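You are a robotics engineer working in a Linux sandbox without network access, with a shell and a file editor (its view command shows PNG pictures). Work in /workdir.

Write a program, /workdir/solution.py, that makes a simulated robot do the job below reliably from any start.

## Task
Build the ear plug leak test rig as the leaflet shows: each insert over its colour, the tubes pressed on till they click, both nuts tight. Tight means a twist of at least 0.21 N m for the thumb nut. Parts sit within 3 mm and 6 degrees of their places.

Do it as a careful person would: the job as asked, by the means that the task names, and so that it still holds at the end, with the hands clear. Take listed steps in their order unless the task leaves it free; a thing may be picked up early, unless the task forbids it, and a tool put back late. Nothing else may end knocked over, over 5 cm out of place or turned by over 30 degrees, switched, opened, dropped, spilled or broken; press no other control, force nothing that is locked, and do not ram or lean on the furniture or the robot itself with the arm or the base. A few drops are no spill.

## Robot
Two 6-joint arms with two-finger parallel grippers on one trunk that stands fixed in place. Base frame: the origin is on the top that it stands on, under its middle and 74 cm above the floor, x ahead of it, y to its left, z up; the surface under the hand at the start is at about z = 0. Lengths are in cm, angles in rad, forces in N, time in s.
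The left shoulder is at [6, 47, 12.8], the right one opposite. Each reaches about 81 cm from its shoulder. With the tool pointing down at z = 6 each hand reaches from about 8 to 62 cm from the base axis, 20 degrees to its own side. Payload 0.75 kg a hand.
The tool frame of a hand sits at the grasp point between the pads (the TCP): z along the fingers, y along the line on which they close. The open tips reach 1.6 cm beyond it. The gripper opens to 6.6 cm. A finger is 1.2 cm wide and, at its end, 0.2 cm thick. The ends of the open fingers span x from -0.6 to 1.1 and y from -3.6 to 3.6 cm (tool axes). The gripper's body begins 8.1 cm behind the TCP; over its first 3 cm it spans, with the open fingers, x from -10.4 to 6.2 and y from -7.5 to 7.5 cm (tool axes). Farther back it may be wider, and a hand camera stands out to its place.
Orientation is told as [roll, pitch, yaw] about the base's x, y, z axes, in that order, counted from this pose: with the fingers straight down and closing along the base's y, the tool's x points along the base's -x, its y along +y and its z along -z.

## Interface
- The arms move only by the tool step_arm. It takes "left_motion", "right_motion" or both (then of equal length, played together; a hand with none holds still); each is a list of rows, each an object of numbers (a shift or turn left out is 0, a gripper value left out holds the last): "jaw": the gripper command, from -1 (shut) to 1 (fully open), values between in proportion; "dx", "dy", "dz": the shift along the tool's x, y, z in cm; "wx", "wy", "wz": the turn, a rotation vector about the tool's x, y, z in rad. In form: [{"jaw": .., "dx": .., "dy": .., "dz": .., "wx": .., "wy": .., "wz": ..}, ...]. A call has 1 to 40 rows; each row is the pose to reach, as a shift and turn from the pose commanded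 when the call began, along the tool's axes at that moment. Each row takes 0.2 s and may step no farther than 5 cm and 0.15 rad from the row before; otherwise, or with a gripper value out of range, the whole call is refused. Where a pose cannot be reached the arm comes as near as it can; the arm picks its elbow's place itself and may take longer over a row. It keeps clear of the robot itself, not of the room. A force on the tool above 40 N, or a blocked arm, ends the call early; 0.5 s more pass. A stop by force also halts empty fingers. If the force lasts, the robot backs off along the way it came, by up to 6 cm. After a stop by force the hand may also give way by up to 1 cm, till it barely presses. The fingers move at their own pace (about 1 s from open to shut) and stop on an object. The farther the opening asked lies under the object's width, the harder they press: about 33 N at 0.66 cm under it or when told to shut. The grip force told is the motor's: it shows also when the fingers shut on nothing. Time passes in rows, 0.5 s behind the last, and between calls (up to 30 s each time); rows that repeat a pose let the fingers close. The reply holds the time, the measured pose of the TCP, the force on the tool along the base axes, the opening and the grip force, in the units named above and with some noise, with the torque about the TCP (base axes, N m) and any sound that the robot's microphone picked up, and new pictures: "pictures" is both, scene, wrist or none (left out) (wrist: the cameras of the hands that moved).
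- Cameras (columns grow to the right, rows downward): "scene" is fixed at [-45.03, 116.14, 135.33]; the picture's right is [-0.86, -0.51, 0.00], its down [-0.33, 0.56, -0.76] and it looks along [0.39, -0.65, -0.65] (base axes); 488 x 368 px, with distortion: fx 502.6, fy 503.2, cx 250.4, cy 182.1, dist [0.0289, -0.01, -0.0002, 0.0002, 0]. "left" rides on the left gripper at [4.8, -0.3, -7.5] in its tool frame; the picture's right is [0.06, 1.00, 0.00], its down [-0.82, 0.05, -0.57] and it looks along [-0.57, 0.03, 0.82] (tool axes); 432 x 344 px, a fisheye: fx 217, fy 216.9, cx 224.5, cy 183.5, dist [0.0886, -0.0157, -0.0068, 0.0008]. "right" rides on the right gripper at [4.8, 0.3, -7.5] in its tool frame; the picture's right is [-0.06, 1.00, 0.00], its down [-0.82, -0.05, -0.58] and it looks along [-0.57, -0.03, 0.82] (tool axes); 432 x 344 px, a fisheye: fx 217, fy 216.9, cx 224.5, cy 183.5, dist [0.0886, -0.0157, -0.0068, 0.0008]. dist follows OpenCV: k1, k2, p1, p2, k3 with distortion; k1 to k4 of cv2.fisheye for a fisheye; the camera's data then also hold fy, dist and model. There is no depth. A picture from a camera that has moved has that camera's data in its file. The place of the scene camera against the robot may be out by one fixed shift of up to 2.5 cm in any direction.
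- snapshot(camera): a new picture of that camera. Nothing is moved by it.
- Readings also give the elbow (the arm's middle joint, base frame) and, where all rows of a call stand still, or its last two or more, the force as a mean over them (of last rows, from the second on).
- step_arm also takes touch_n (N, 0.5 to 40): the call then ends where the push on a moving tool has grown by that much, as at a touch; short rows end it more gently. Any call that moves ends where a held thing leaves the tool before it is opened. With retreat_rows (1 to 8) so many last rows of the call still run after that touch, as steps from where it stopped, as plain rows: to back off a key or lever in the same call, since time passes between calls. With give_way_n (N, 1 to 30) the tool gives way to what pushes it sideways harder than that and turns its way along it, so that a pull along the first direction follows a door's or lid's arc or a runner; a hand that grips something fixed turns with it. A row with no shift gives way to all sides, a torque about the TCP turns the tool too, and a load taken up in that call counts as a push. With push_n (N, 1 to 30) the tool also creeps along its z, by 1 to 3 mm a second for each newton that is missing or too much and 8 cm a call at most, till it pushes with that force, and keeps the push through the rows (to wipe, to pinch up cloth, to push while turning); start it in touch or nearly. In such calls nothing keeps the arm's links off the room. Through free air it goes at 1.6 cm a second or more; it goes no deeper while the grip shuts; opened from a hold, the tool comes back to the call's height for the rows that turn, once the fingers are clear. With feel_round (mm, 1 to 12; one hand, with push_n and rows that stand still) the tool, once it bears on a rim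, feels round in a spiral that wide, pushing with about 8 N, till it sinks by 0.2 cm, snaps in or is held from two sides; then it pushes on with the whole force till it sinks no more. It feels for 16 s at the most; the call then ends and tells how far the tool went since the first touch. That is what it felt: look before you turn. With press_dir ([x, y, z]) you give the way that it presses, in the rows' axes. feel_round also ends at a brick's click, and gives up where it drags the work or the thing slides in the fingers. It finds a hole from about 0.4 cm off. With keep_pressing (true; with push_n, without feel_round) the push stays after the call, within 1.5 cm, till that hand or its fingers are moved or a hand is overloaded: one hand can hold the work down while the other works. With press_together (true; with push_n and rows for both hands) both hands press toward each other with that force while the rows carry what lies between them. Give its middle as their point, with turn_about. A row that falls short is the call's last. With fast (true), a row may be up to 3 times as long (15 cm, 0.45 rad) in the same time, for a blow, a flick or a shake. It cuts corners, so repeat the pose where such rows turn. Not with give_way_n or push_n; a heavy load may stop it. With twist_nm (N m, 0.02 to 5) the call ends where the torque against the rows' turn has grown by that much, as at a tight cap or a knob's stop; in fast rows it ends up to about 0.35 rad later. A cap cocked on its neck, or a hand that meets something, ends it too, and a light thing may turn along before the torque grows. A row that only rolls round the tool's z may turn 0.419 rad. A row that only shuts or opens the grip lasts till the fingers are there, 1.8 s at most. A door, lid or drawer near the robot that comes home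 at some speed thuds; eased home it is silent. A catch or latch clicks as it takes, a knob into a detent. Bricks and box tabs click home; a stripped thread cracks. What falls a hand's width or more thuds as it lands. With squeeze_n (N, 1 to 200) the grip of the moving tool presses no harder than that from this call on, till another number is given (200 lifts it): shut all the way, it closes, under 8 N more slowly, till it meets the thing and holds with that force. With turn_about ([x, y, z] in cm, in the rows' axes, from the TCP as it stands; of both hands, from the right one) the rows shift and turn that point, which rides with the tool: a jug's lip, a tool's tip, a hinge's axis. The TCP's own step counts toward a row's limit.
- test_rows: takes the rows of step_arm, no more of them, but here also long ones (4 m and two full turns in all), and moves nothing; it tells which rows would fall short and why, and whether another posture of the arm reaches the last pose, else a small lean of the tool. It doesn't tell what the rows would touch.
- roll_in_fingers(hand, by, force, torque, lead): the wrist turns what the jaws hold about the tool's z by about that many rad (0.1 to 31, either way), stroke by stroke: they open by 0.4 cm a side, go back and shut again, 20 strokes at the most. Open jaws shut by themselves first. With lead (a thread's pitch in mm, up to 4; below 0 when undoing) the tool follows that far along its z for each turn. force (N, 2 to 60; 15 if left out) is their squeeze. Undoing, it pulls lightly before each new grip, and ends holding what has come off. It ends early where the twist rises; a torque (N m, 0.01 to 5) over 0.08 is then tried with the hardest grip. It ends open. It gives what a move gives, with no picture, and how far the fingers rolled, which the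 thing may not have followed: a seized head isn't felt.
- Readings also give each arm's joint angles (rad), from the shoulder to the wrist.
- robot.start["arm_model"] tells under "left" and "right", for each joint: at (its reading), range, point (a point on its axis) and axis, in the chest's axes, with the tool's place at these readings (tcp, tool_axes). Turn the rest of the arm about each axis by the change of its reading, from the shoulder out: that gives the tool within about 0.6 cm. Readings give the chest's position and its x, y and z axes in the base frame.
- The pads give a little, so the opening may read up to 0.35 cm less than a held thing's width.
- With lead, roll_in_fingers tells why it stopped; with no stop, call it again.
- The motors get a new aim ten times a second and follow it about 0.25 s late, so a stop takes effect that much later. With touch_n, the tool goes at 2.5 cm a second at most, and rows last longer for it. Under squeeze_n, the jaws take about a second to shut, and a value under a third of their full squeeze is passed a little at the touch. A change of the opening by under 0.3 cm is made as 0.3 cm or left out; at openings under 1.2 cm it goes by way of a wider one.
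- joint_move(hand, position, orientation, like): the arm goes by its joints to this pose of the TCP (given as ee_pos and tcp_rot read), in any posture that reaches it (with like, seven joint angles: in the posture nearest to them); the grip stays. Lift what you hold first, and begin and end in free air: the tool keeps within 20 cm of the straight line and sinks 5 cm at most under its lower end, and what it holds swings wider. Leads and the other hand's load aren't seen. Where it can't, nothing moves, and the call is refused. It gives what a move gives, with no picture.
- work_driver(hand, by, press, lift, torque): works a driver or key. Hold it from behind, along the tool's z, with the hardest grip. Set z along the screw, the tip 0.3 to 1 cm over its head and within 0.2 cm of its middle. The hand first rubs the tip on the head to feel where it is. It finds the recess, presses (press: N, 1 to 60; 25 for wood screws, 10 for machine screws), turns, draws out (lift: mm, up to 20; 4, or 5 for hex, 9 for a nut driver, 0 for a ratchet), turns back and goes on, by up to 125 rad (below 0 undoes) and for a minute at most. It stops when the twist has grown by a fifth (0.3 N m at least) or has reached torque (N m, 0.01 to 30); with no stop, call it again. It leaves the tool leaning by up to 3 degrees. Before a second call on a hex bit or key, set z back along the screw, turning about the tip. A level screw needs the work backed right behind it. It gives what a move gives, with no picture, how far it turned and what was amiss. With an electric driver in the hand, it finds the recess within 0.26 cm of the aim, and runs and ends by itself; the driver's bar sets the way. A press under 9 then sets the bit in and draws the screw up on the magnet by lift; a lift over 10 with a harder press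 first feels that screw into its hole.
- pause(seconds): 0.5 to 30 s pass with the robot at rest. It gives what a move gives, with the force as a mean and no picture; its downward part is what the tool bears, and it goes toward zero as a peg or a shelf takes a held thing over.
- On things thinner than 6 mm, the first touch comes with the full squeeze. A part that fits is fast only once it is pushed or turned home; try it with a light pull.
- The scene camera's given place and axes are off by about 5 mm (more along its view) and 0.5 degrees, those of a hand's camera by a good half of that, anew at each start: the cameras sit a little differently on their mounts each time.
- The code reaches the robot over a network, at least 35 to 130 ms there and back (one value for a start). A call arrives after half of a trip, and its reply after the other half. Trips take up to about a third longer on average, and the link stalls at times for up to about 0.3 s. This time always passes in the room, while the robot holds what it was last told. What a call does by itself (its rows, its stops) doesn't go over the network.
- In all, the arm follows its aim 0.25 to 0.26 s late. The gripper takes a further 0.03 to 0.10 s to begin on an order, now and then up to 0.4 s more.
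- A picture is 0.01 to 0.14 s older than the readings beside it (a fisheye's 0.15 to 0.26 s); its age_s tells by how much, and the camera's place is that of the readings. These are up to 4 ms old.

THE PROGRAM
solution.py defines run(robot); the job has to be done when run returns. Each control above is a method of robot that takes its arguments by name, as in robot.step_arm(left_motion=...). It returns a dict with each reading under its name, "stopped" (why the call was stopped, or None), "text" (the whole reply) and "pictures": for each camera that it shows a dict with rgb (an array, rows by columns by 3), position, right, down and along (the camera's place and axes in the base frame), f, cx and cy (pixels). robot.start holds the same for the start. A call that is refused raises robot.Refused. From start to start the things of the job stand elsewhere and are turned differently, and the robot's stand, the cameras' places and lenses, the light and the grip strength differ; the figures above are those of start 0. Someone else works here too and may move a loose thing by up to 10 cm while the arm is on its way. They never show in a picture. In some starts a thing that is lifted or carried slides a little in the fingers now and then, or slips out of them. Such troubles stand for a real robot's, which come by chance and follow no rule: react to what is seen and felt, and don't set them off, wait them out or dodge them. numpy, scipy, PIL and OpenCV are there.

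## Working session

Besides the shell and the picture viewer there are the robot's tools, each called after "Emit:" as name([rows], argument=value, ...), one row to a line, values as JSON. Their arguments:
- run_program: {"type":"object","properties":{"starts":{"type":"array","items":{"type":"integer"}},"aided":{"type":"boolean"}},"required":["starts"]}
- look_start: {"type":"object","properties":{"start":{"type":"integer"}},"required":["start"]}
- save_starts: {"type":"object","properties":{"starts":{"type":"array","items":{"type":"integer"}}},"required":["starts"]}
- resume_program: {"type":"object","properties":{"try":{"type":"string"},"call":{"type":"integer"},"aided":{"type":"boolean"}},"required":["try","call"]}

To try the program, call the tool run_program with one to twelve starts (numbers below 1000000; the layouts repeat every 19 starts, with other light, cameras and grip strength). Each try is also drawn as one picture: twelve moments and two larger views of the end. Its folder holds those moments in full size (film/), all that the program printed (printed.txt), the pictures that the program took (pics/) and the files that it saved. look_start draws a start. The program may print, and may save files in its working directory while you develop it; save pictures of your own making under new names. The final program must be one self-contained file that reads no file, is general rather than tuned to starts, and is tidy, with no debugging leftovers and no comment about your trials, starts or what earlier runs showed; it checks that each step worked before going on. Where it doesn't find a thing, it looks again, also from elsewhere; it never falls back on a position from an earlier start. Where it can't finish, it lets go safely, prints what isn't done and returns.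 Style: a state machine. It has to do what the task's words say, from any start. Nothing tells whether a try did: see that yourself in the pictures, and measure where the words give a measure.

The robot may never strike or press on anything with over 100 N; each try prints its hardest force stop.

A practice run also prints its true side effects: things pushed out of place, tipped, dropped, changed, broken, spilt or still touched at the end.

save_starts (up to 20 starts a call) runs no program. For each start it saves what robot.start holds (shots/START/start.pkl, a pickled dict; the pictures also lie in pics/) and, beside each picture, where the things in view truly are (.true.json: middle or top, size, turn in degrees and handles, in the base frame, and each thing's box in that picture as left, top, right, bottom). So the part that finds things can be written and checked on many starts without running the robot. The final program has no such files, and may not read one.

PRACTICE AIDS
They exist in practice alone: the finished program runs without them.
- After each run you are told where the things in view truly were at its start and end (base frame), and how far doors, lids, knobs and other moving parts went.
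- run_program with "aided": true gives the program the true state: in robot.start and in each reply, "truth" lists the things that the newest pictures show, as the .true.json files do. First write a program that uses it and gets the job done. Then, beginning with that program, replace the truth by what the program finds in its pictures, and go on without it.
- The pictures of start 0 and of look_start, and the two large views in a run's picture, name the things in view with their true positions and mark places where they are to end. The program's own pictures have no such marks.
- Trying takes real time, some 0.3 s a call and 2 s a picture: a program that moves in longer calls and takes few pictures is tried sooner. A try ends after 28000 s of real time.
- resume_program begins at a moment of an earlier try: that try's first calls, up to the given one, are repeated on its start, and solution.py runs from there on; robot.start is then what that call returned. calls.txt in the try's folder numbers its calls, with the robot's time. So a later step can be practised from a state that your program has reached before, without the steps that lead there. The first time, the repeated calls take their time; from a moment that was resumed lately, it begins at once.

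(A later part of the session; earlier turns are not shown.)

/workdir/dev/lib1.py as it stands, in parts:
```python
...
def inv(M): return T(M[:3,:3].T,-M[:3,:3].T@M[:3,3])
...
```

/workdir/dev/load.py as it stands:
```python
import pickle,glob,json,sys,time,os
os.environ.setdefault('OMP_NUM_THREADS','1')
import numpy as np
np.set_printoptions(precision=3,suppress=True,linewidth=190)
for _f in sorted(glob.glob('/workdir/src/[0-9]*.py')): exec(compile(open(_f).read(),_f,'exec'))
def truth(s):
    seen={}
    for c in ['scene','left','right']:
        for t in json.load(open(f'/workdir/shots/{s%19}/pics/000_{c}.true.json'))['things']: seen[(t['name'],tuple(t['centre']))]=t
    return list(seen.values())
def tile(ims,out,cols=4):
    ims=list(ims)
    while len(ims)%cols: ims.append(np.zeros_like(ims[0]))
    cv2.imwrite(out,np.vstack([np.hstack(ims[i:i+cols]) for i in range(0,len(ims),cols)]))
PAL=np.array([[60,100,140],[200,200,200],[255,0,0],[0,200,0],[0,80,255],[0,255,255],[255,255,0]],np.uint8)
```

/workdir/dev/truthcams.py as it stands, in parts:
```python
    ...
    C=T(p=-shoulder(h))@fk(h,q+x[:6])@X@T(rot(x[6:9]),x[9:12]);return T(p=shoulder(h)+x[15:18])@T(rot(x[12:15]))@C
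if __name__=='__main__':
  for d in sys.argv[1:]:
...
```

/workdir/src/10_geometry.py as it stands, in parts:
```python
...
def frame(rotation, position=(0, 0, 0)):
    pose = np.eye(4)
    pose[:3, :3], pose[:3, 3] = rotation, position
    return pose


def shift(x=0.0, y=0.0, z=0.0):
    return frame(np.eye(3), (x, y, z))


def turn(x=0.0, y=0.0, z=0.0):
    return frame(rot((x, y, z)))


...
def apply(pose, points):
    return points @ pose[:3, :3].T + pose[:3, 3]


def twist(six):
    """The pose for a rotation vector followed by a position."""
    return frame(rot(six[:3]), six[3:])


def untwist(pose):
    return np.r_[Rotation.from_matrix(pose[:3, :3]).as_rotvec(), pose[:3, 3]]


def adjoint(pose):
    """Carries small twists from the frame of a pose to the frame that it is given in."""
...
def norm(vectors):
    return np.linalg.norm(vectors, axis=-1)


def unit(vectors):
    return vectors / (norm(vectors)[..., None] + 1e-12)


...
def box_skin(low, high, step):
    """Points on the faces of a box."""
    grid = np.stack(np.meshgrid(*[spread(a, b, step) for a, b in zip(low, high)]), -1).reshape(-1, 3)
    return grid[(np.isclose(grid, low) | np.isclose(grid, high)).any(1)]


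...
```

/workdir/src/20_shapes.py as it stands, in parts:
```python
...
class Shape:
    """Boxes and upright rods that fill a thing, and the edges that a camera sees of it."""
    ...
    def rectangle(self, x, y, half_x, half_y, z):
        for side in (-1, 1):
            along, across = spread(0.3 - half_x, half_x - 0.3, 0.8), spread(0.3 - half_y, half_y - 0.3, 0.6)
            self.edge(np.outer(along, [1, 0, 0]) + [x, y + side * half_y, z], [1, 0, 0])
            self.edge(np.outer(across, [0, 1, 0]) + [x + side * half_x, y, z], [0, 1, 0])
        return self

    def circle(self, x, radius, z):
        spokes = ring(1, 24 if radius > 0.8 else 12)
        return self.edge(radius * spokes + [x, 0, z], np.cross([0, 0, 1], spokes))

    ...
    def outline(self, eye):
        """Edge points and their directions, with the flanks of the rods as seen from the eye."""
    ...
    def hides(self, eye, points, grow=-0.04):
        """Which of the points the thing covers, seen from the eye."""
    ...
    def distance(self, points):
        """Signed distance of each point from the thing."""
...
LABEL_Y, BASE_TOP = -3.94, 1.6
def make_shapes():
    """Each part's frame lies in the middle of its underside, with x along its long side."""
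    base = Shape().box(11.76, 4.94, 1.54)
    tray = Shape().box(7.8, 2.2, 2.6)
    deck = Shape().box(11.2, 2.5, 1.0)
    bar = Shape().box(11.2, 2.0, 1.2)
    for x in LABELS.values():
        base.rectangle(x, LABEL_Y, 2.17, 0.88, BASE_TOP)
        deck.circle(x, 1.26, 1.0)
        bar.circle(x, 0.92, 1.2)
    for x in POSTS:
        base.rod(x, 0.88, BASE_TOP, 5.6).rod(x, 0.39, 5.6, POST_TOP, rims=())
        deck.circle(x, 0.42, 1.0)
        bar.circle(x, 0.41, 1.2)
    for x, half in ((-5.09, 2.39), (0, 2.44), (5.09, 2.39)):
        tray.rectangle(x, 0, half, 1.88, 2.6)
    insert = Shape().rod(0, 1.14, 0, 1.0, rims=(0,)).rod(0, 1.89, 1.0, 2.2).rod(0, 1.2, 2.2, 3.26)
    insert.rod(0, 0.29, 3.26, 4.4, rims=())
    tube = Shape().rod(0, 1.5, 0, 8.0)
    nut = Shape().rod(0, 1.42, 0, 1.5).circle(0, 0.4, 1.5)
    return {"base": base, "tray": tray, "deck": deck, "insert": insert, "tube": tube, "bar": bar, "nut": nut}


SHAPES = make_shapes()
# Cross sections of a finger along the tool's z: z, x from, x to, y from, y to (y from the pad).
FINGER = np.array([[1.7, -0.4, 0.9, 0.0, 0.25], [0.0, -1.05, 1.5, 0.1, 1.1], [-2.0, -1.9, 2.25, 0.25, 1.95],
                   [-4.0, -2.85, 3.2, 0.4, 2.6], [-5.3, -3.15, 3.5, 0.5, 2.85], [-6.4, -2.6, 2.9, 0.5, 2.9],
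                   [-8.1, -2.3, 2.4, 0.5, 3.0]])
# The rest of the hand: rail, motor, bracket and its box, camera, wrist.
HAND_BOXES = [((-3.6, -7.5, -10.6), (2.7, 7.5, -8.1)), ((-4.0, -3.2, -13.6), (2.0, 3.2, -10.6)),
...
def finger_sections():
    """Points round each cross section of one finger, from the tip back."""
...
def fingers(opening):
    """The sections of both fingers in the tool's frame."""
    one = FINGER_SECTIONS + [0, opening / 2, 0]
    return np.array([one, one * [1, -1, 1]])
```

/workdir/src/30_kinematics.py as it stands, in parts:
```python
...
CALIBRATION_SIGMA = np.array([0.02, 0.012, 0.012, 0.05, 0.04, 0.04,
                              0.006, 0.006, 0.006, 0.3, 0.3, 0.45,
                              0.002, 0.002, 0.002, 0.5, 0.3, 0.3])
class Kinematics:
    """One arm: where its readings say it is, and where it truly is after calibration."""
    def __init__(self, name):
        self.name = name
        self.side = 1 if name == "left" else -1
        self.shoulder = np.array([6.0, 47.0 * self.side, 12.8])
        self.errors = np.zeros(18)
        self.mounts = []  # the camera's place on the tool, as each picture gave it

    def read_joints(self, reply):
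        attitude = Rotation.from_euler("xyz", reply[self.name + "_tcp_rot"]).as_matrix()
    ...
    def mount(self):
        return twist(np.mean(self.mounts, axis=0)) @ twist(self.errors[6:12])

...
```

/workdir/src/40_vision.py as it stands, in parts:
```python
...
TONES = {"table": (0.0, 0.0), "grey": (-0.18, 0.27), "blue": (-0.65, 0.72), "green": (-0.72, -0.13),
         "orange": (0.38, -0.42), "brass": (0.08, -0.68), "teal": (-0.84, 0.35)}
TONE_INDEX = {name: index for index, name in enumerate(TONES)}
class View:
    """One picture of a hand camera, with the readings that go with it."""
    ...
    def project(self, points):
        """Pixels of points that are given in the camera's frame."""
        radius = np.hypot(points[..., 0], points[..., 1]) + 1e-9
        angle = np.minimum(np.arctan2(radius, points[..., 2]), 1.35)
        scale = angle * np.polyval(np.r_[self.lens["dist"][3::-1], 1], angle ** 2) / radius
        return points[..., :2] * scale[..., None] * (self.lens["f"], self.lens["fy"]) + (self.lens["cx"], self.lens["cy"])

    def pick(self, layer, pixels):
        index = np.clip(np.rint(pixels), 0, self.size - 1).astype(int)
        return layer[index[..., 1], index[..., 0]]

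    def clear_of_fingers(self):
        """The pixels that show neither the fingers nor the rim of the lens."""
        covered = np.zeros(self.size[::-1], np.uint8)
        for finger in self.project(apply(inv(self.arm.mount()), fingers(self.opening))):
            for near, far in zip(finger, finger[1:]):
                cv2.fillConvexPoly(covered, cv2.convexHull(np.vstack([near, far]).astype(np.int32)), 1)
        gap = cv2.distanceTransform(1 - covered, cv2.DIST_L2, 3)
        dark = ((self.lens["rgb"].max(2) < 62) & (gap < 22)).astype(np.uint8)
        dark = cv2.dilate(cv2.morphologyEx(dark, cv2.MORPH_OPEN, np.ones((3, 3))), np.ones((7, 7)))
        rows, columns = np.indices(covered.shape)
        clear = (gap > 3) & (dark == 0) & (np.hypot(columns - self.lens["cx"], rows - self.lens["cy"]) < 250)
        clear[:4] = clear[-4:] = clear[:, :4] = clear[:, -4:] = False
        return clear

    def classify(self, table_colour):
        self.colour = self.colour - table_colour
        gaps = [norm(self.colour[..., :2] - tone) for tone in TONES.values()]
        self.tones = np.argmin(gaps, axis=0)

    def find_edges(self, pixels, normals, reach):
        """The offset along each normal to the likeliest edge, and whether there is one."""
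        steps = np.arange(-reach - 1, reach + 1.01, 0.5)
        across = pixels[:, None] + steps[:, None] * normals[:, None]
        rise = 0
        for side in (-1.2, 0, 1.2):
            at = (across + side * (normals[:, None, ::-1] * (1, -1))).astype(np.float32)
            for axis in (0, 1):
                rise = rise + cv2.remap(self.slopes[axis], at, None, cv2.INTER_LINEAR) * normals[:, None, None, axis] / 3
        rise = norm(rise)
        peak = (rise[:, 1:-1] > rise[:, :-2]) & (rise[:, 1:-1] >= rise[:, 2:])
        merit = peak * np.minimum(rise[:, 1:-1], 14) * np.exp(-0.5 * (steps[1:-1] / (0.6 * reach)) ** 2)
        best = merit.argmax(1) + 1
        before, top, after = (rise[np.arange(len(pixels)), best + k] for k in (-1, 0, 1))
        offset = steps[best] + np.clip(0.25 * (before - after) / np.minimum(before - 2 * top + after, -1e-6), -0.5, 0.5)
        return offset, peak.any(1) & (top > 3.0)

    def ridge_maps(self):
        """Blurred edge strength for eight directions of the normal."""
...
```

View /workdir/dev/m.png

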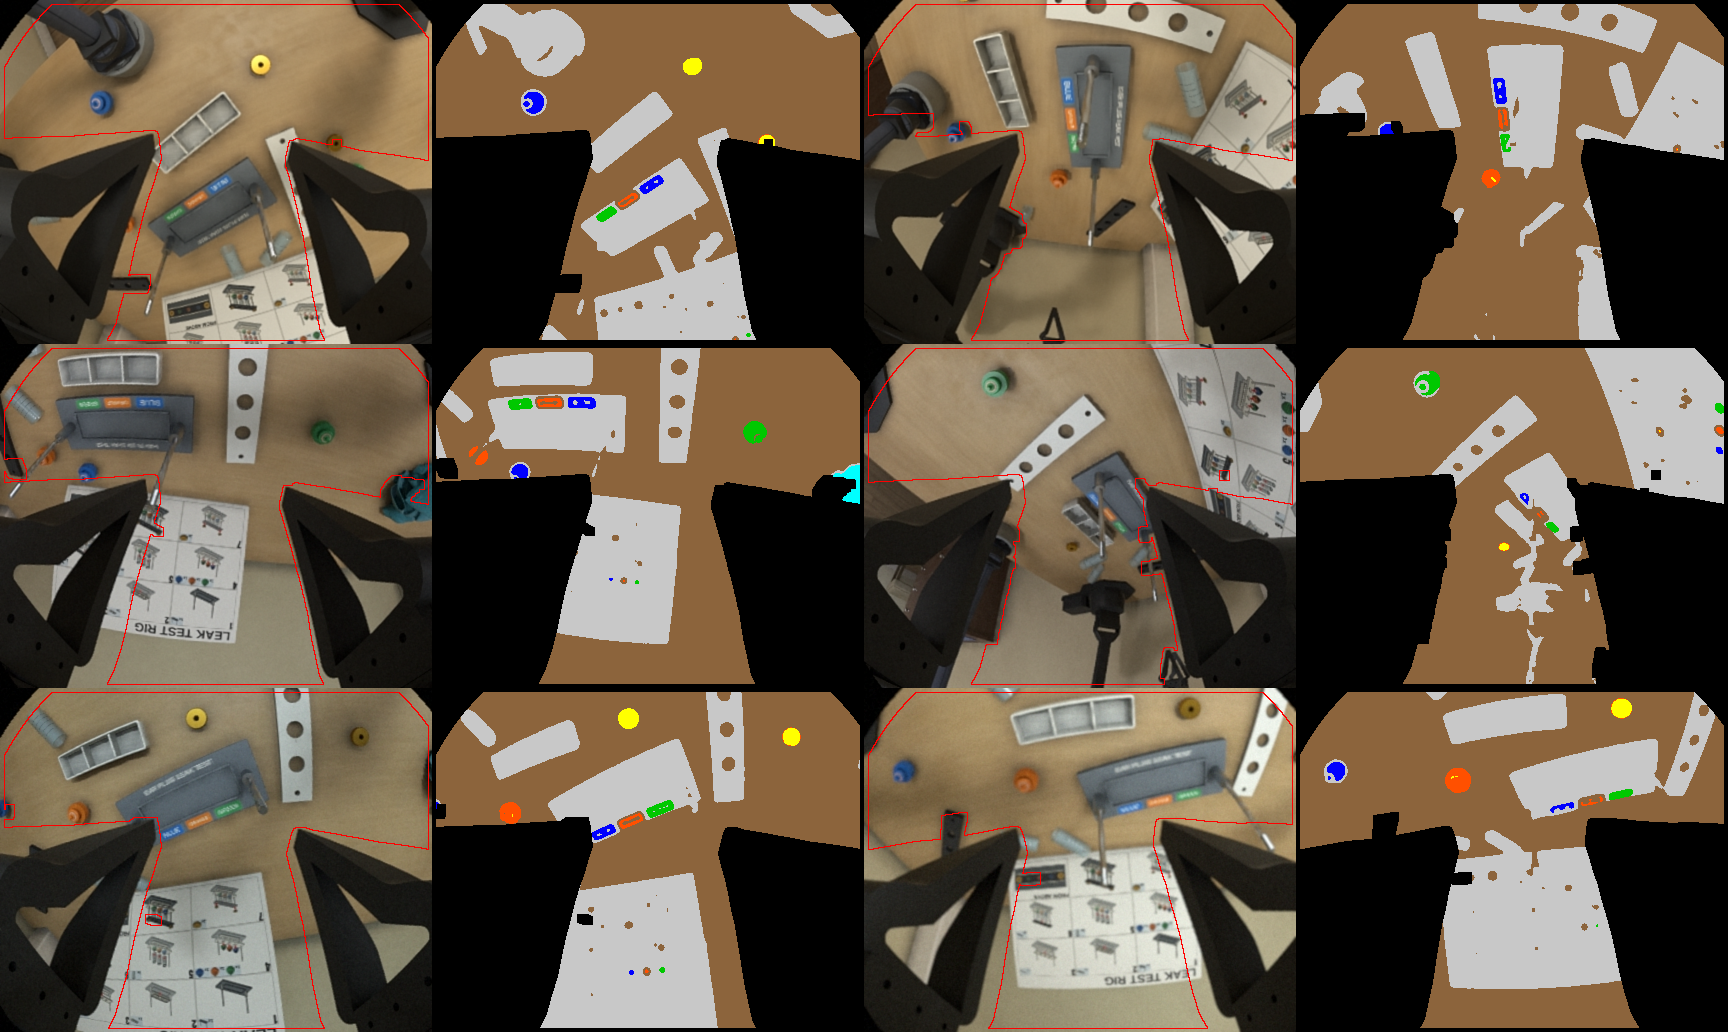

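```bash
cd /workdir; cat > dev/t2.py <<'E'
exec(open('/workdir/dev/load.py').read())
from scipy.optimize import minimize
from scipy import ndimage as ndi
log=pickle.load(open('runs/006_start1/log.pkl','rb'));cal,_=pickle.load(open('runs/006_start1/tcams.pkl','rb'))
arms={h:Kinematics(h) for h in('left','right')}
for h in arms: arms[h].errors=cal[h][0].copy();print(cal[h][0][6:12])
V=[View(arms[h],r) for n,k,r in log[21:31] for h in arms if h in r.get('pictures',{})]
Ms=[]
for v in V:
    m=(cv2.GaussianBlur(v.lens['rgb'],(0,0),1).max(2)<80).astype(np.uint8);m[:135]=0
    m=cv2.morphologyEx(m,cv2.MORPH_OPEN,np.ones((3,3)));n,l=cv2.connectedComponents(m);k=np.isin(l,[x for x in(l[320,70],l[320,370],l[330,150],l[330,290]) if x])
    k=np.pad(k,1,constant_values=0);k[-1,:]=1;k[200:,0]=1;k[200:,-1]=1;k=ndi.binary_fill_holes(k)[1:-1,1:-1] if v.opening<0.3 else k[1:-1,1:-1]
    Ms.append(k)
F0=np.array([[1.7, -0.4, 0.85, 0.0, 0.25], [0.0, -1.0, 1.35, 0.1, 1.0], [-2.0, -1.7, 1.9, 0.25, 1.7],[-4.0, -2.4, 2.5, 0.4, 2.3], [-5.3, -2.6, 2.7, 0.5, 2.5], [-6.4, -2.1, 2.2, 0.5, 2.5],[-8.1, -1.9, 2.0, 0.5, 2.6]])
def mask(v):
    c=np.zeros((344,432),np.uint8)
    for f in v.project(apply(inv(v.arm.mount()),fingers(v.opening))):
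        for a,b in zip(f,f[1:]): cv2.fillConvexPoly(c,cv2.convexHull((np.vstack([a,b])*8).astype(np.int32)),1,8,3)
    return c>0
def cost(F):
    global FINGER,FINGER_SECTIONS
    FINGER=F;FINGER_SECTIONS=finger_sections();t=0
    for v,k in zip(V,Ms):
        m=mask(v)[:300];k=k[:300];t+=3*(k&~m).sum()+(m&~k).sum()
    return t/1000+(((F-F0)/0.3)**2).sum()*0.3
F=F0.copy();best=cost(F);print(best)
for step in(0.3,0.15,0.15,0.07,0.07,0.03):
    for i in range(7):
        for j in range(5):
            if j==0 and i>0: continue
            for s in(-1,1):
                G=F.copy();G[i,j]+=s*step;c=cost(G)
                if c<best: best,F=c,G;break
print(best,F.round(2).tolist());cost(F)
ims=[]
for v in V[:8]:
    o=v.lens['rgb'][...,::-1].copy();e=cv2.morphologyEx(mask(v).astype(np.uint8),cv2.MORPH_GRADIENT,np.ones((2,2)))>0;o[e]=(0,0,255);ims.append(o)
tile(ims,'dev/m.png',4)
E
python dev/t2.py
```

```text
[-0.007  0.001  0.001 -0.324 -0.2   -0.398]
[-0.006  0.002  0.001 -0.305 -0.126 -0.83 ]
125.316
98.45966666666666 [[1.75, -0.37, 0.65, 0.03, 0.22], [0.0, -1.0, 1.05, 0.22, 0.85], [-2.0, -1.28, 1.6, 0.12, 1.5], [-4.0, -2.13, 2.05, 0.58, 2.23], [-5.3, -2.56, 3.0, -0.03, 2.65], [-6.4, -2.1, 1.98, 0.24, 2.57], [-8.1, -1.9, 2.0, 0.5, 2.65]]
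```

View /workdir/dev/m.png

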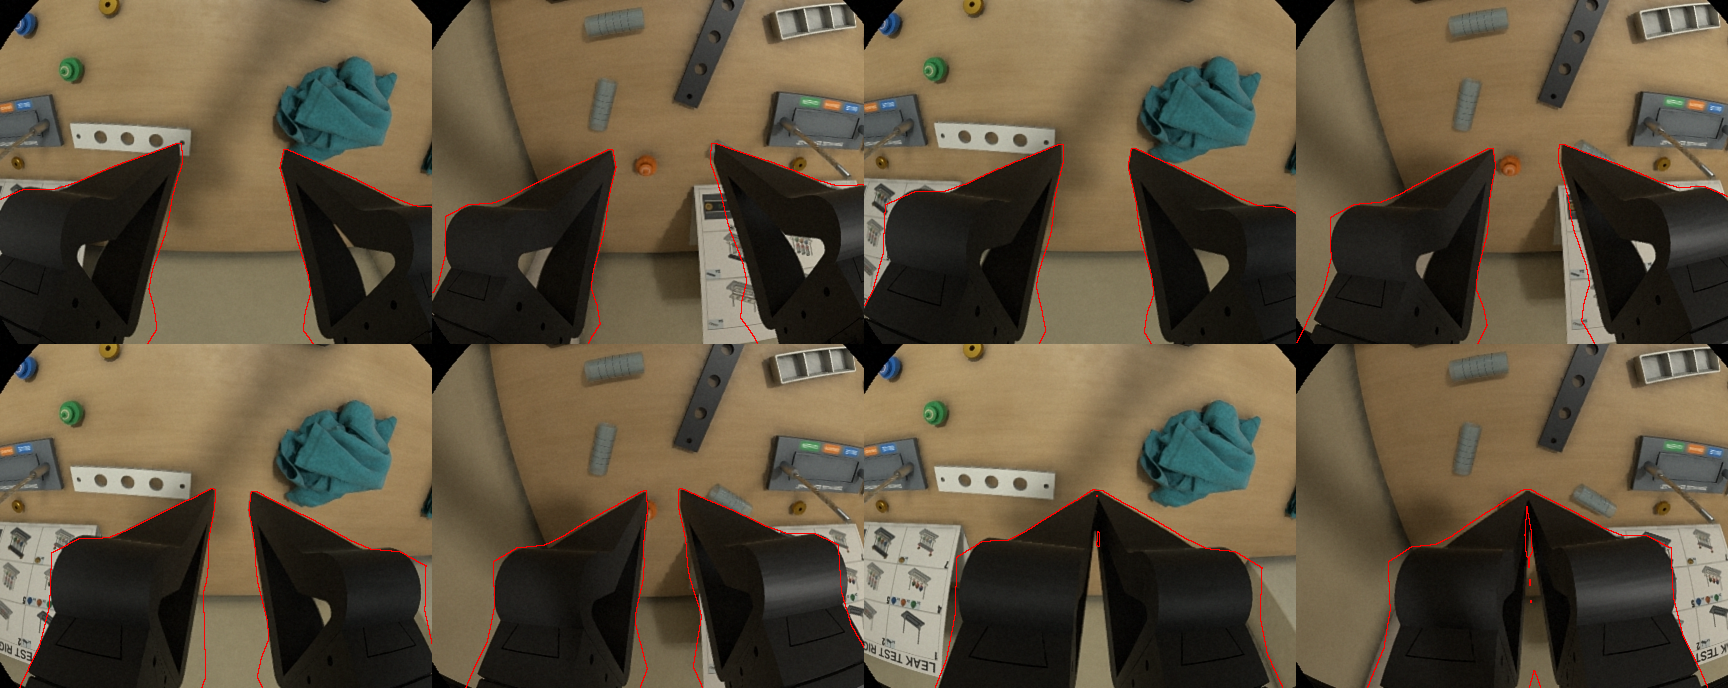

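```bash
cd /workdir; python - <<'E'
p='src/20_shapes.py';s=open(p).read()
a=s.index('FINGER = np.array');b=s.index('# The rest of the hand')
s=s[:a]+'''FINGER = np.array([[1.7, -0.4, 0.7, 0.0, 0.22], [0.0, -0.95, 1.1, 0.12, 0.87], [-2.0, -1.5, 1.62, 0.25, 1.52],
                   [-4.0, -2.15, 2.1, 0.4, 2.2], [-5.3, -2.55, 2.9, 0.45, 2.65], [-6.4, -2.1, 2.1, 0.5, 2.6],
                   [-8.1, -1.9, 2.0, 0.5, 2.65]])
'''+s[b:]
s=s.replace('''    return {"base": base, "tray": tray, "deck": deck, "insert": insert, "tube": tube, "bar": bar, "nut": nut}
''','''    leaflet = Shape().rectangle(0, 14.85, 21.0, 14.85, 0)
    leaflet.boxes.append((np.array([-21.0, 0, -6.0]), np.array([21.0, 29.7, 0])))
    leaflet.skin = box_skin((-19, 2, -0.1), (19, 27, 0), 3.0)
    return {"base": base, "tray": tray, "deck": deck, "insert": insert, "tube": tube, "bar": bar, "nut": nut,
            "leaflet": leaflet}
''')
open(p,'w').write(s)
p='src/40_vision.py';s=open(p).read()
a=s.index('    def classify(');b=s.index('    def find_edges')
s=s[:a]+'''    def classify(self, table_colour):
        """Names each pixel's material, after following the picture's white balance."""
        pixels = self.colour[self.clear][::5]
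        for _ in range(2):
            alike = pixels[norm(pixels[:, :2] - table_colour[:2]) < 0.15]
            if len(alike) > 1000:
                table_colour = np.median(alike, axis=0)
        self.colour = self.colour - table_colour
        self.tones = np.argmin([norm(self.colour[..., :2] - tone) for tone in TONES.values()], axis=0)

'''+s[b:]
s=s.replace("(gap < 22)","(gap < self.arm.mount_doubt)")
s=s.rstrip('\n')+'''


@dataclass
class Fit:
    """A thing's pose in a camera's frame, with what the edges say about it (twists in the thing's frame)."""
    pose: np.ndarray
    information: np.ndarray = None
    target: np.ndarray = None
    count: int = 0       # edge points in sight
    matched: float = 0   # the share of them that lies on an edge
    coloured: float = 0  # the share of the surface in sight that has the thing's colour

    def good(self):
        return self.count >= 20 and self.matched > 0.55 and self.coloured > 0.5


class Fitter:
    """Fits one shape to one view, near a guess. All poses are in the camera's frame."""

    EDGE_SIGMA = 0.7

    def __init__(self, view, shape, tone, guess, axes, sigma, blockers=()):
        self.view, self.shape, self.tone, self.guess, self.blockers = view, shape, tone, guess, blockers
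        self.stiffness = adjoint(inv(axes) @ guess) / np.asarray(sigma)[:, None]

    def in_sight(self, points):
        seen = (points[:, 2] > 0.5) & self.view.pick(self.view.clear, self.view.project(points))
        for shape, pose in self.blockers:
            if seen.any():
                seen[seen] = ~shape.hides(inv(pose)[:3, 3], apply(inv(pose), points[seen]), grow=0.05)
        return seen

    def edges(self, pose):
        """The edge points in sight, their pixels and normals, and how the pixels move with the pose."""
        eye = inv(pose)[:3, 3]
        points, tangents = self.shape.outline(eye)
        seen = ~self.shape.hides(eye, points) & self.in_sight(apply(pose, points))
        points, tangents = points[seen], tangents[seen]
        pixels = self.view.project(apply(pose, points))
        slopes = np.stack([self.view.project(apply(pose, points + 0.01 * axis)) - pixels for axis in np.eye(3)], 1) / 0.01
        normals = unit(np.einsum("nk,nkd->nd", tangents, slopes))[:, ::-1] * (-1, 1)
        pull = np.einsum("nkd,nd->nk", slopes, normals)
        return points, pixels, normals, np.c_[np.cross(points, pull), pull]

    def surface(self, pose):
        """Points a little inside the thing that nothing else covers."""
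        middle = self.shape.skin.mean(0)
        points = middle + 0.75 * (self.shape.skin[self.shape.skin[:, 2] < 9] - middle)
        return points[self.in_sight(apply(pose, points))]

    def refine(self, pose, reaches=(4, 3, 2, 2)):
        prior = self.stiffness.T @ self.stiffness
        for reach in reaches:
            _, pixels, normals, jacobian = self.edges(pose)
            if len(pixels) < 12:
                return Fit(pose)
            offsets, found = self.view.find_edges(pixels, normals, reach)
            step = np.zeros(6)
            for _ in range(4):
                weights = found / (1 + (4 * (offsets - jacobian @ step) / reach) ** 2) / self.EDGE_SIGMA ** 2
                information = jacobian.T @ (weights[:, None] * jacobian)
                pull = jacobian.T @ (weights * offsets)
                step = np.linalg.solve(information + prior, pull - prior @ untwist(inv(self.guess) @ pose))
            pose = pose @ twist(step)
        target = np.linalg.solve(information + 0.05 * prior, pull - information @ step)
        range_sigma = norm(pose[:3, 3]) * 0.3 / (np.ptp(pixels, axis=0).max() + 1)
        noise = np.diag([0.002] * 3 + [0.04] * 3) ** 2
        noise[3:, 3:] += range_sigma ** 2 * np.outer(unit(pose[:3, 3]), unit(pose[:3, 3]))
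        noise = adjoint(inv(pose)) @ noise @ adjoint(inv(pose)).T
        tones = self.view.pick(self.view.tones, self.view.project(apply(pose, self.surface(pose))))
        return Fit(pose, np.linalg.solve(np.eye(6) + information @ noise, information), target, len(pixels),
                   np.mean(found & (abs(offsets - jacobian @ step) < 1.0)),
                   np.sum(tones == TONE_INDEX[self.tone]) / max(len(tones), 1))

    def search(self):
        """The pose within the guess's doubt that best lies on edges and on the thing's colour."""
        points, _, normals, _ = self.edges(self.guess)
        if len(points) < 12:
            return self.guess
        rng = np.random.default_rng(0)
        keep = rng.permutation(len(points))[:120]
        direction = np.rint(np.arctan2(normals[keep, 1], normals[keep, 0]) * 8 / np.pi).astype(int) % 8
        probes = np.vstack([points[keep], rng.permutation(self.surface(self.guess))[:30]])
        ridges, toned = self.view.ridge_maps(), self.view.tones == TONE_INDEX[self.tone]
        mean, scatter, scale = np.zeros(6), np.eye(6), np.linalg.inv(self.stiffness)
        for count in (1500, 1000, 500, 400, 400, 300, 300):
            trials = rng.multivariate_normal(mean, scatter, count)
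            twists = trials @ scale.T
            moved = probes @ Rotation.from_rotvec(twists[:, :3]).as_matrix().transpose(0, 2, 1) + twists[:, None, 3:]
            index = np.clip(np.rint(self.view.project(apply(self.guess, moved))), 0, self.view.size - 1).astype(int)
            on_edge, inside = index[:, :len(keep)], index[:, len(keep):]
            score = ridges[direction, on_edge[..., 1], on_edge[..., 0]].mean(1) - 0.03 * (trials ** 2).sum(1)
            score += 3 * toned[inside[..., 1], inside[..., 0]].sum(1) / max(inside.shape[1], 1)
            best = trials[np.argsort(-score)[:30]]
            mean, scatter = best.mean(0), 1.5 * np.cov(best.T) + 0.001 * np.eye(6)
        return self.guess @ twist(scale @ mean)

    def run(self, thorough=False):
        fit = self.refine(self.guess)
        if thorough or fit.matched < 0.75 or not fit.good():
            other = self.refine(self.search(), (3, 2, 2))
            if other.count * other.matched * other.good() > fit.count * fit.matched * fit.good():
                fit = other
        return fit


'''
open(p,'w').write(s)
p='src/30_kinematics.py';s=open(p).read()
s=s.replace("        self.mounts = []  # the camera's place on the tool, as each picture gave it\n","        self.mounts = []  # the camera's place on the tool, as each picture gave it\n        self.mount_doubt = 22  # pixels by which the fingers may show off their place\n")
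open(p,'w').write(s)
E
cat > src/50_world.py <<'E'
# ------------------------------------------------------------------------------------- world

@dataclass(eq=False)
class Body:
    kind: str
    tone: str
    pose: np.ndarray
    seat: np.ndarray = None  # its pose on the base, once it is part of the rig
    sightings: list = field(default_factory=list)  # (arm, joints, mount, fit) since it last moved

    @property
    def shape(self):
        return SHAPES[self.kind]

    @property
    def centre(self):
        return apply(self.pose, self.shape.skin.mean(0))

    def __str__(self):
        return f"{self.tone} insert" if self.kind == "insert" else self.kind


# How each thing lies on the table: its pose from the middle of its footprint, and that footprint.
LYING_TUBE = shift(x=-4.0, z=1.5) @ turn(y=np.pi / 2)
LEANING_LEAFLET = shift(y=-4.0) @ turn(x=1.1)
RESTING = {"leaflet": (LEANING_LEAFLET, 42.0, 8.0), "deck": (np.eye(4), 22.4, 5.0), "bar": (np.eye(4), 22.4, 4.0),
           "tray": (np.eye(4), 15.6, 4.4), "tube": (LYING_TUBE, 8.0, 3.0), "insert": (np.eye(4), 3.4, 3.4),
           "nut": (np.eye(4), 2.6, 2.6)}
INVENTORY = [("leaflet", "grey", 1), ("deck", "grey", 1), ("bar", "grey", 1), ("tray", "grey", 1), ("tube", "grey", 3),
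             ("insert", "blue", 1), ("insert", "orange", 1), ("insert", "green", 1), ("nut", "brass", 2)]
CELL = 0.4
GRID = np.stack(np.meshgrid(np.arange(-16, 68, CELL), np.arange(-64, 64, CELL), [1.0]), -1)[:, :, 0]


class TopView:
    """Several views merged into a plan of the table, to find things by their footprints."""

    def __init__(self, views, tall):
        cells = GRID.reshape(-1, 3)
        self.votes = {name: np.zeros(len(cells)) for name in [*TONES, "dark", "all"]}
        for view in views:
            camera = view.camera()
            local = apply(inv(camera), cells)
            pixels = view.project(local)
            seen = (local[:, 2] > 0) & view.pick(view.clear, pixels) & (norm(local) < 2.2 * camera[2, 3])
            for body in tall:
                eye = apply(inv(body.pose), camera[:3, 3])
                seen[seen] = ~body.shape.hides(eye, apply(inv(body.pose), cells[seen]), grow=0.5)
            weight = seen * (camera[2, 3] / norm(local)) ** 4
            tones = view.pick(view.tones, pixels)
            for name, index in TONE_INDEX.items():
                self.votes[name] += weight * (tones == index)
            self.votes["dark"] += weight * (tones == TONE_INDEX["grey"]) * (view.pick(view.colour, pixels)[:, 2] < -0.3)
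            self.votes["all"] += weight
        self.known = self.votes["all"] > 0

    def erase(self, body):
        self.known &= body.shape.distance(apply(inv(body.pose), GRID.reshape(-1, 3))) > 0.8

    def candidates(self, kind, tone, count):
        """The likeliest resting poses of a thing, best first."""
        rest, length, width = RESTING[kind]
        votes = {"bar": self.votes["dark"], "deck": self.votes["grey"] - self.votes["dark"]}.get(kind, self.votes[tone])
        share = (self.known * votes / (self.votes["all"] + 1e-9)).reshape(GRID.shape[:2]).astype(np.float32)
        known = self.known.reshape(share.shape).astype(np.float32)
        reach = int((np.hypot(length, width) / 2 + 2.5) / CELL)
        x, y = np.meshgrid(*[CELL * np.arange(-reach, reach + 1)] * 2)
        yaws = [0.0] if length == width else np.arange(0, (2 if kind == "leaflet" else 1) * np.pi, 1.2 / max(length, 12))
        best, best_yaw = np.zeros(share.shape), np.zeros(share.shape)
        for yaw in yaws:
            along, across = x * np.cos(yaw) + y * np.sin(yaw), y * np.cos(yaw) - x * np.sin(yaw)
            outside = np.maximum(abs(along) - length / 2, abs(across) - width / 2)
            border = (outside > 0.3) & (outside < 1.8) & ((across < 0) | (kind != "leaflet"))
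            inner, outer = ((zone / zone.sum()).astype(np.float32) for zone in (outside < 0, border))
            blur = [cv2.filter2D(layer, -1, zone, borderType=cv2.BORDER_CONSTANT)
                    for layer, zone in ((share, inner), (known, inner), (share, outer), (known, outer))]
            score = blur[0] / np.maximum(blur[1], 0.75) - blur[2] / np.maximum(blur[3], 0.5)
            best_yaw[score > best] = yaw
            best = np.maximum(best, score)
        for _ in range(count):
            cell = np.unravel_index(best.argmax(), best.shape)
            if best[cell] < 0.4:
                return
            yield shift(*GRID[cell][:2]) @ turn(z=best_yaw[cell]) @ rest
            best[norm(GRID - GRID[cell]) < 0.3 * length + 2] = 0


class World:
    """Where the things are, and the calibration of both arms, from all the pictures so far."""

    def __init__(self, arms):
        self.arms = arms
        self.base = None
        self.bodies = []   # the base and every part that is not in a hand
        self.retired = []  # things as they lay before they moved: these still calibrate

    def fit(self, view, body, doubt=0.4, tilt=0.015, held=(), thorough=False):
        """Fits a standing thing near its known pose. held: (shape, pose in the camera's frame) of a load."""
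        to_camera = inv(view.camera())
        blockers = [(other.shape, to_camera @ other.pose) for other in self.bodies if other is not body] + list(held)
        yaw = min(1.5 * doubt / np.ptp(body.shape.skin, axis=0).max(), 0.3)
        axes = to_camera @ shift(*body.centre[:2], body.pose[2, 3])
        sigma = (tilt, tilt, yaw, doubt, doubt, min(doubt, 0.3 + 10 * tilt))
        return Fitter(view, body.shape, body.tone, to_camera @ body.pose, axes, sigma, blockers).run(thorough)

    def note(self, view, body, fit):
        body.sightings.append((view.arm, view.joints, view.mount, fit))

    def forget(self, body):
        """The thing has moved or may have: its earlier sightings no longer place it."""
        if body.sightings:
            self.retired.append(Body(body.kind, body.tone, body.pose, sightings=body.sightings))
        body.sightings = []

    def solve(self, rounds=2):
        """Gauss-Newton over the calibration and the x, y and yaw of all things seen on the table."""
        things = [body for body in self.bodies + self.retired if body.sightings]
        slot = {arm: 18 * k + np.arange(18) for k, arm in enumerate(self.arms)}
        size = 18 * len(self.arms)
        for _ in range(rounds):
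            hessian = np.diag(np.r_[np.tile(CALIBRATION_SIGMA, len(self.arms)), np.tile([1.0, 30, 30], len(things))] ** -2)
            gradient = hessian @ np.r_[np.concatenate([arm.errors for arm in self.arms]), np.zeros(3 * len(things))]
            for k, body in enumerate(things):
                to_body, sliding = adjoint(inv(body.pose)), adjoint(shift(*body.centre))[:, 2:5]
                for arm, joints, mount, fit in body.sightings:
                    camera, by_errors = arm.camera(joints, mount)
                    miss = untwist(inv(fit.pose) @ inv(camera) @ body.pose) - fit.target
                    jacobian = to_body @ np.hstack([-by_errors, sliding])
                    weighted = jacobian.T @ fit.information / (1 + miss @ fit.information @ miss / 16)
                    index = np.r_[slot[arm], size + 3 * k + np.arange(3)]
                    hessian[np.ix_(index, index)] += weighted @ jacobian
                    gradient[index] += weighted @ miss
            step = -np.linalg.solve(hessian, gradient)
            for arm in self.arms:
                arm.errors = arm.errors + step[slot[arm]]
            for body, (yaw, x, y) in zip(things, step[size:].reshape(-1, 3)):
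                body.pose = shift(*body.centre + (x, y, 0)) @ turn(z=yaw) @ shift(*-body.centre) @ body.pose
        for body in self.bodies:
            if body.seat is not None:
                body.pose = self.base.pose @ body.seat

    @staticmethod
    def base_from_labels(view):
        """The base's pose from its row of three coloured labels, or None."""
        camera = view.camera()
        cells = GRID.reshape(-1, 3) + (0, 0, BASE_TOP - 1.0)
        local = apply(inv(camera), cells)
        pixels = view.project(local)
        tones = np.where(view.pick(view.clear, pixels) & (norm(local) < 55), view.pick(view.tones, pixels), 0)
        spots = []
        for colour in ("blue", "green"):
            patches = (tones == TONE_INDEX[colour]).reshape(GRID.shape[:2]).astype(np.uint8)
            _, _, stats, middles = cv2.connectedComponentsWithStats(cv2.dilate(patches, np.ones((3, 3))))
            spots.append(GRID[0, 0, :2] + CELL * middles[1:][stats[1:, cv2.CC_STAT_AREA] > 40])
        for blue, green in itertools.product(*spots):
            between = norm(cells[:, :2] - (blue + green) / 2) < 1.5
            if abs(norm(green - blue) - 10.4) < 1.5 and np.mean(tones[between] == TONE_INDEX["orange"]) > 0.1:
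                return shift(*(blue + green) / 2) @ turn(z=np.arctan2(*(green - blue)[::-1])) @ shift(y=-LABEL_Y)
        return None

    def find_base(self, views):
        """Locks on to the base by its labels, which gives the first calibration."""
        for view in views:
            pose = self.base_from_labels(view)
            fit = pose is not None and self.fit(view, Body("base", "grey", pose), 0.5, 0.04, thorough=True)
            if fit and fit.good() and fit.count > 100:
                if self.base is None:
                    self.base = Body("base", "grey", pose)
                    self.bodies.append(self.base)
                self.note(view, self.base, fit)
                self.solve(4)
        return self.base is not None

    def sight(self, views, body, doubt, tilt=0.015):
        """Notes the thing in each view that shows it well; tells in how many it should have shown."""
        chances = 0
        for view in sorted(views, key=lambda view: norm(view.camera()[:3, 3] - body.centre)):
            camera = view.camera()
            local = apply(inv(camera), body.centre)
            if norm(local) < 2.2 * camera[2, 3] and (body.kind in ("base", "leaflet") or
                                                     view.pick(view.clear, view.project(local))):
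                fit = self.fit(view, body, doubt, tilt)
                chances += fit.count >= 20
                if fit.good():
                    self.note(view, body, fit)
        return chances

    def missing(self, kind, tone, count):
        return count - sum(body.kind == kind and body.tone == tone for body in self.bodies)

    def detect(self, views, inventory):
        """Adds the things of the inventory that the views show and that are not known yet."""
        plan = TopView(views, [body for body in self.bodies if body.kind in ("base", "leaflet") or body.seat is not None])
        for body in self.bodies:
            plan.erase(body)
        for kind, tone, count in inventory:
            if self.missing(kind, tone, count) <= 0:
                continue
            for pose in plan.candidates(kind, tone, count + 3):
                body = Body(kind, tone, pose)
                chances = self.sight(views, body, 2.0 if kind == "leaflet" else 0.7)
                if body.sightings and len(body.sightings) >= 0.4 * chances:
                    self.bodies.append(body)
                    self.solve()
                    plan.erase(body)
                    if self.missing(kind, tone, count) <= 0:
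                        break
        return plan

    def resight(self, views):
        """Fits everything afresh in the views, now that the calibration is better."""
        for body in self.bodies:
            earlier, body.sightings = body.sightings, []
            self.sight(views, body, 0.3)
            body.sightings = body.sightings or earlier
        self.solve(3)


E
cat > dev/t3.py <<'E'
exec(open('/workdir/dev/load.py').read())
def draw(v,w,k=2):
    o=cv2.resize(v.lens['rgb'][...,::-1],None,fx=k,fy=k,interpolation=cv2.INTER_CUBIC);C=inv(v.camera())
    for b in w.bodies:
        f=Fitter(v,b.shape,b.tone,C@b.pose,C@b.pose,np.ones(6),[(x.shape,C@x.pose) for x in w.bodies if x is not b])
        for u in f.edges(C@b.pose)[1]: cv2.circle(o,tuple((((u+.5)*k-.5)*16).astype(int)),12,(0,0,255),-1,cv2.LINE_AA,4)
    return o
def errs(w,s):
    out=[]
    for b in w.bodies:
        nm={'deck':'plate'}.get(b.kind,b.kind);ts=[t for t in truth(s) if nm in t['name']]
        c=b.centre if b.kind!='base' else b.pose[:3,3]
        t=min(ts,key=lambda t:norm(np.array(t['centre'][:2])-c[:2]));e=c[:2]-t['centre'][:2]
        yaw=np.degrees(np.arctan2(b.pose[1,0],b.pose[0,0]))
        q=np.array([(f.count,f.matched,f.coloured) for *_,f in b.sightings])
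        out.append(f"{b.kind[:3]} {norm(e)*10:.1f}"+(f"/{(yaw-t['yaw']+90)%180-90:.1f}" if b.kind in('base','deck','bar','tray','leaflet') else '')+f"({len(q)},{np.median(q[:,1]):.2f},{np.median(q[:,2]):.1f})")
    return ' '.join(out)
if __name__=='__main__':
  for d in sys.argv[1:]:
    t0=time.time();s=int(d.split('start')[1])
    log=pickle.load(open(d+'/log.pkl','rb'));arms={h:Kinematics(h) for h in('left','right')}
    V=[View(arms[h],r) for n,k,r in log[1:] for h in arms if h in r.get('pictures',{})][:16]
    tc=np.median(np.vstack([v.colour[:140][v.clear[:140]][::7] for v in V]),0)
    for v in V: v.classify(tc)
    w=World(list(arms.values()));w.find_base(V);n0=[x[0].name[0] for x in w.base.sightings];t1=time.time()
    w.resight(V);t2=time.time();plan=w.detect(V,INVENTORY);t3=time.time();w.resight(V)
    print(s,''.join(n0),len(w.bodies),'t %.1f %.1f %.1f %.1f'%(t1-t0,t2-t1,t3-t2,time.time()-t3),errs(w,s),flush=True)
    pickle.dump((w,V),open(d+'/world.pkl','wb')) if len(sys.argv)==2 else 0
  tile([draw(v,w,1.3) for v in V[1:16:2]],'dev/m.png',4)
E
python dev/t3.py runs/007_start19
```

```text
Traceback (most recent call last):
  File "/workdir/dev/t3.py", line 27, in <module>
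    print(s,''.join(n0),len(w.bodies),'t %.1f %.1f %.1f %.1f'%(t1-t0,t2-t1,t3-t2,time.time()-t3),errs(w,s),flush=True)
                                                                                                 ~~~~^^^^^
  File "/workdir/dev/t3.py", line 13, in errs
    t=min(ts,key=lambda t:norm(np.array(t['centre'][:2])-c[:2]));e=c[:2]-t['centre'][:2]
ValueError: min() iterable argument is empty
```

View /workdir/dev/m.png

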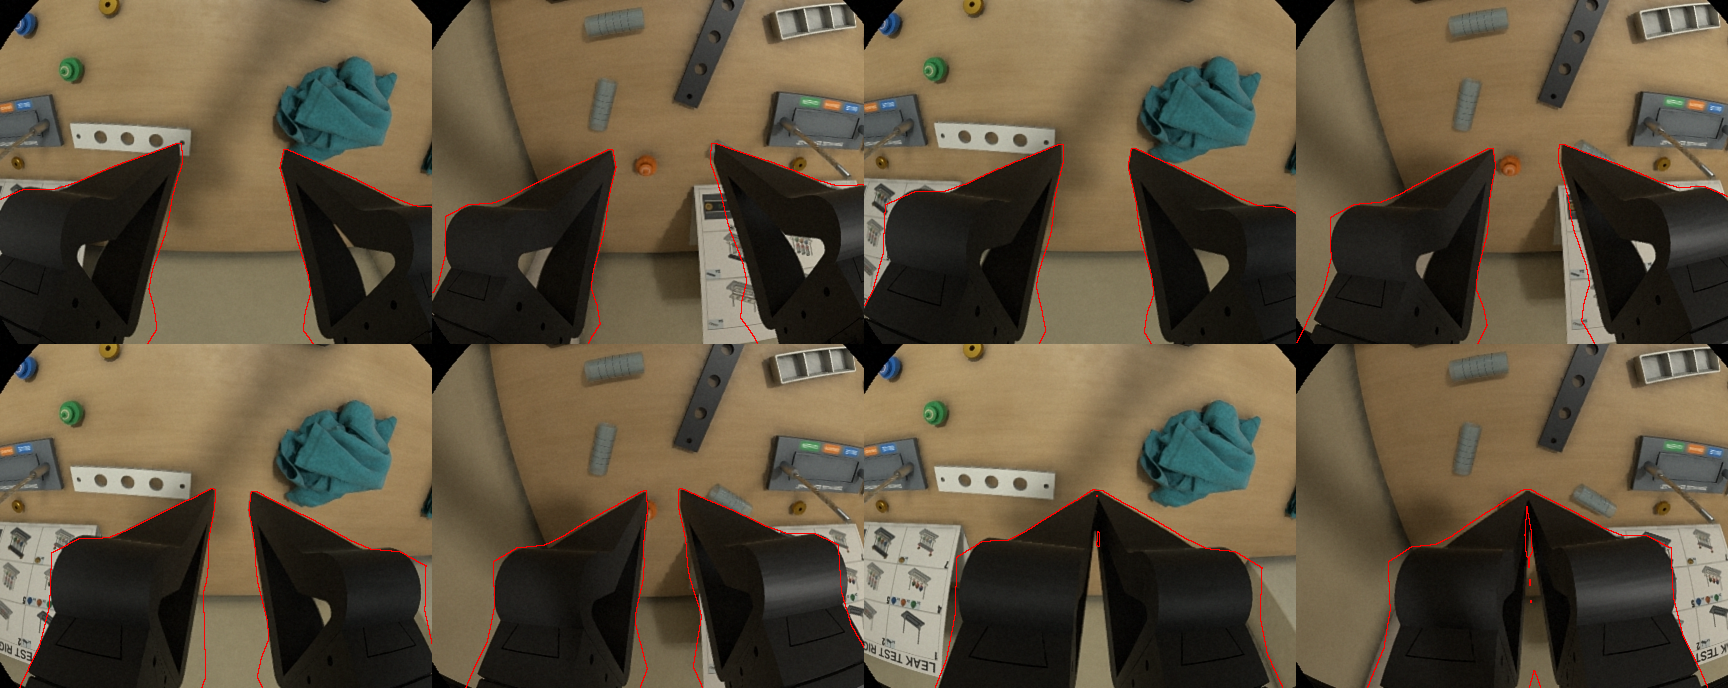

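```bash
cd /workdir; sed -i "s/        c=b.centre if b.kind!='base' else b.pose\[:3,3\]/        ts=ts or [dict(centre=[0,0,0],yaw=0)];c=b.centre if b.kind!='base' else b.pose[:3,3]/" dev/t3.py; python dev/t3.py runs/007_start19
```

```text
19 lllllrrr 13 t 3.3 0.3 15.0 4.5 bas 1.3/0.4(16,0.84,0.9) lea 658.9/88.8(5,0.79,1.0) dec 0.8/0.2(13,0.99,0.9) bar 2.9/-0.1(5,0.93,0.9) tra 1.6/0.8(10,0.82,0.9) tub 0.7(11,0.81,1.0) tub 4.4(6,0.80,1.0) tub 2.4(10,0.89,1.0) ins 1.5(7,0.78,0.8) ins 2.4(9,0.77,0.9) ins 0.7(5,0.78,1.0) nut 0.3(5,0.84,0.9) nut 0.9(7,0.84,1.0)
```

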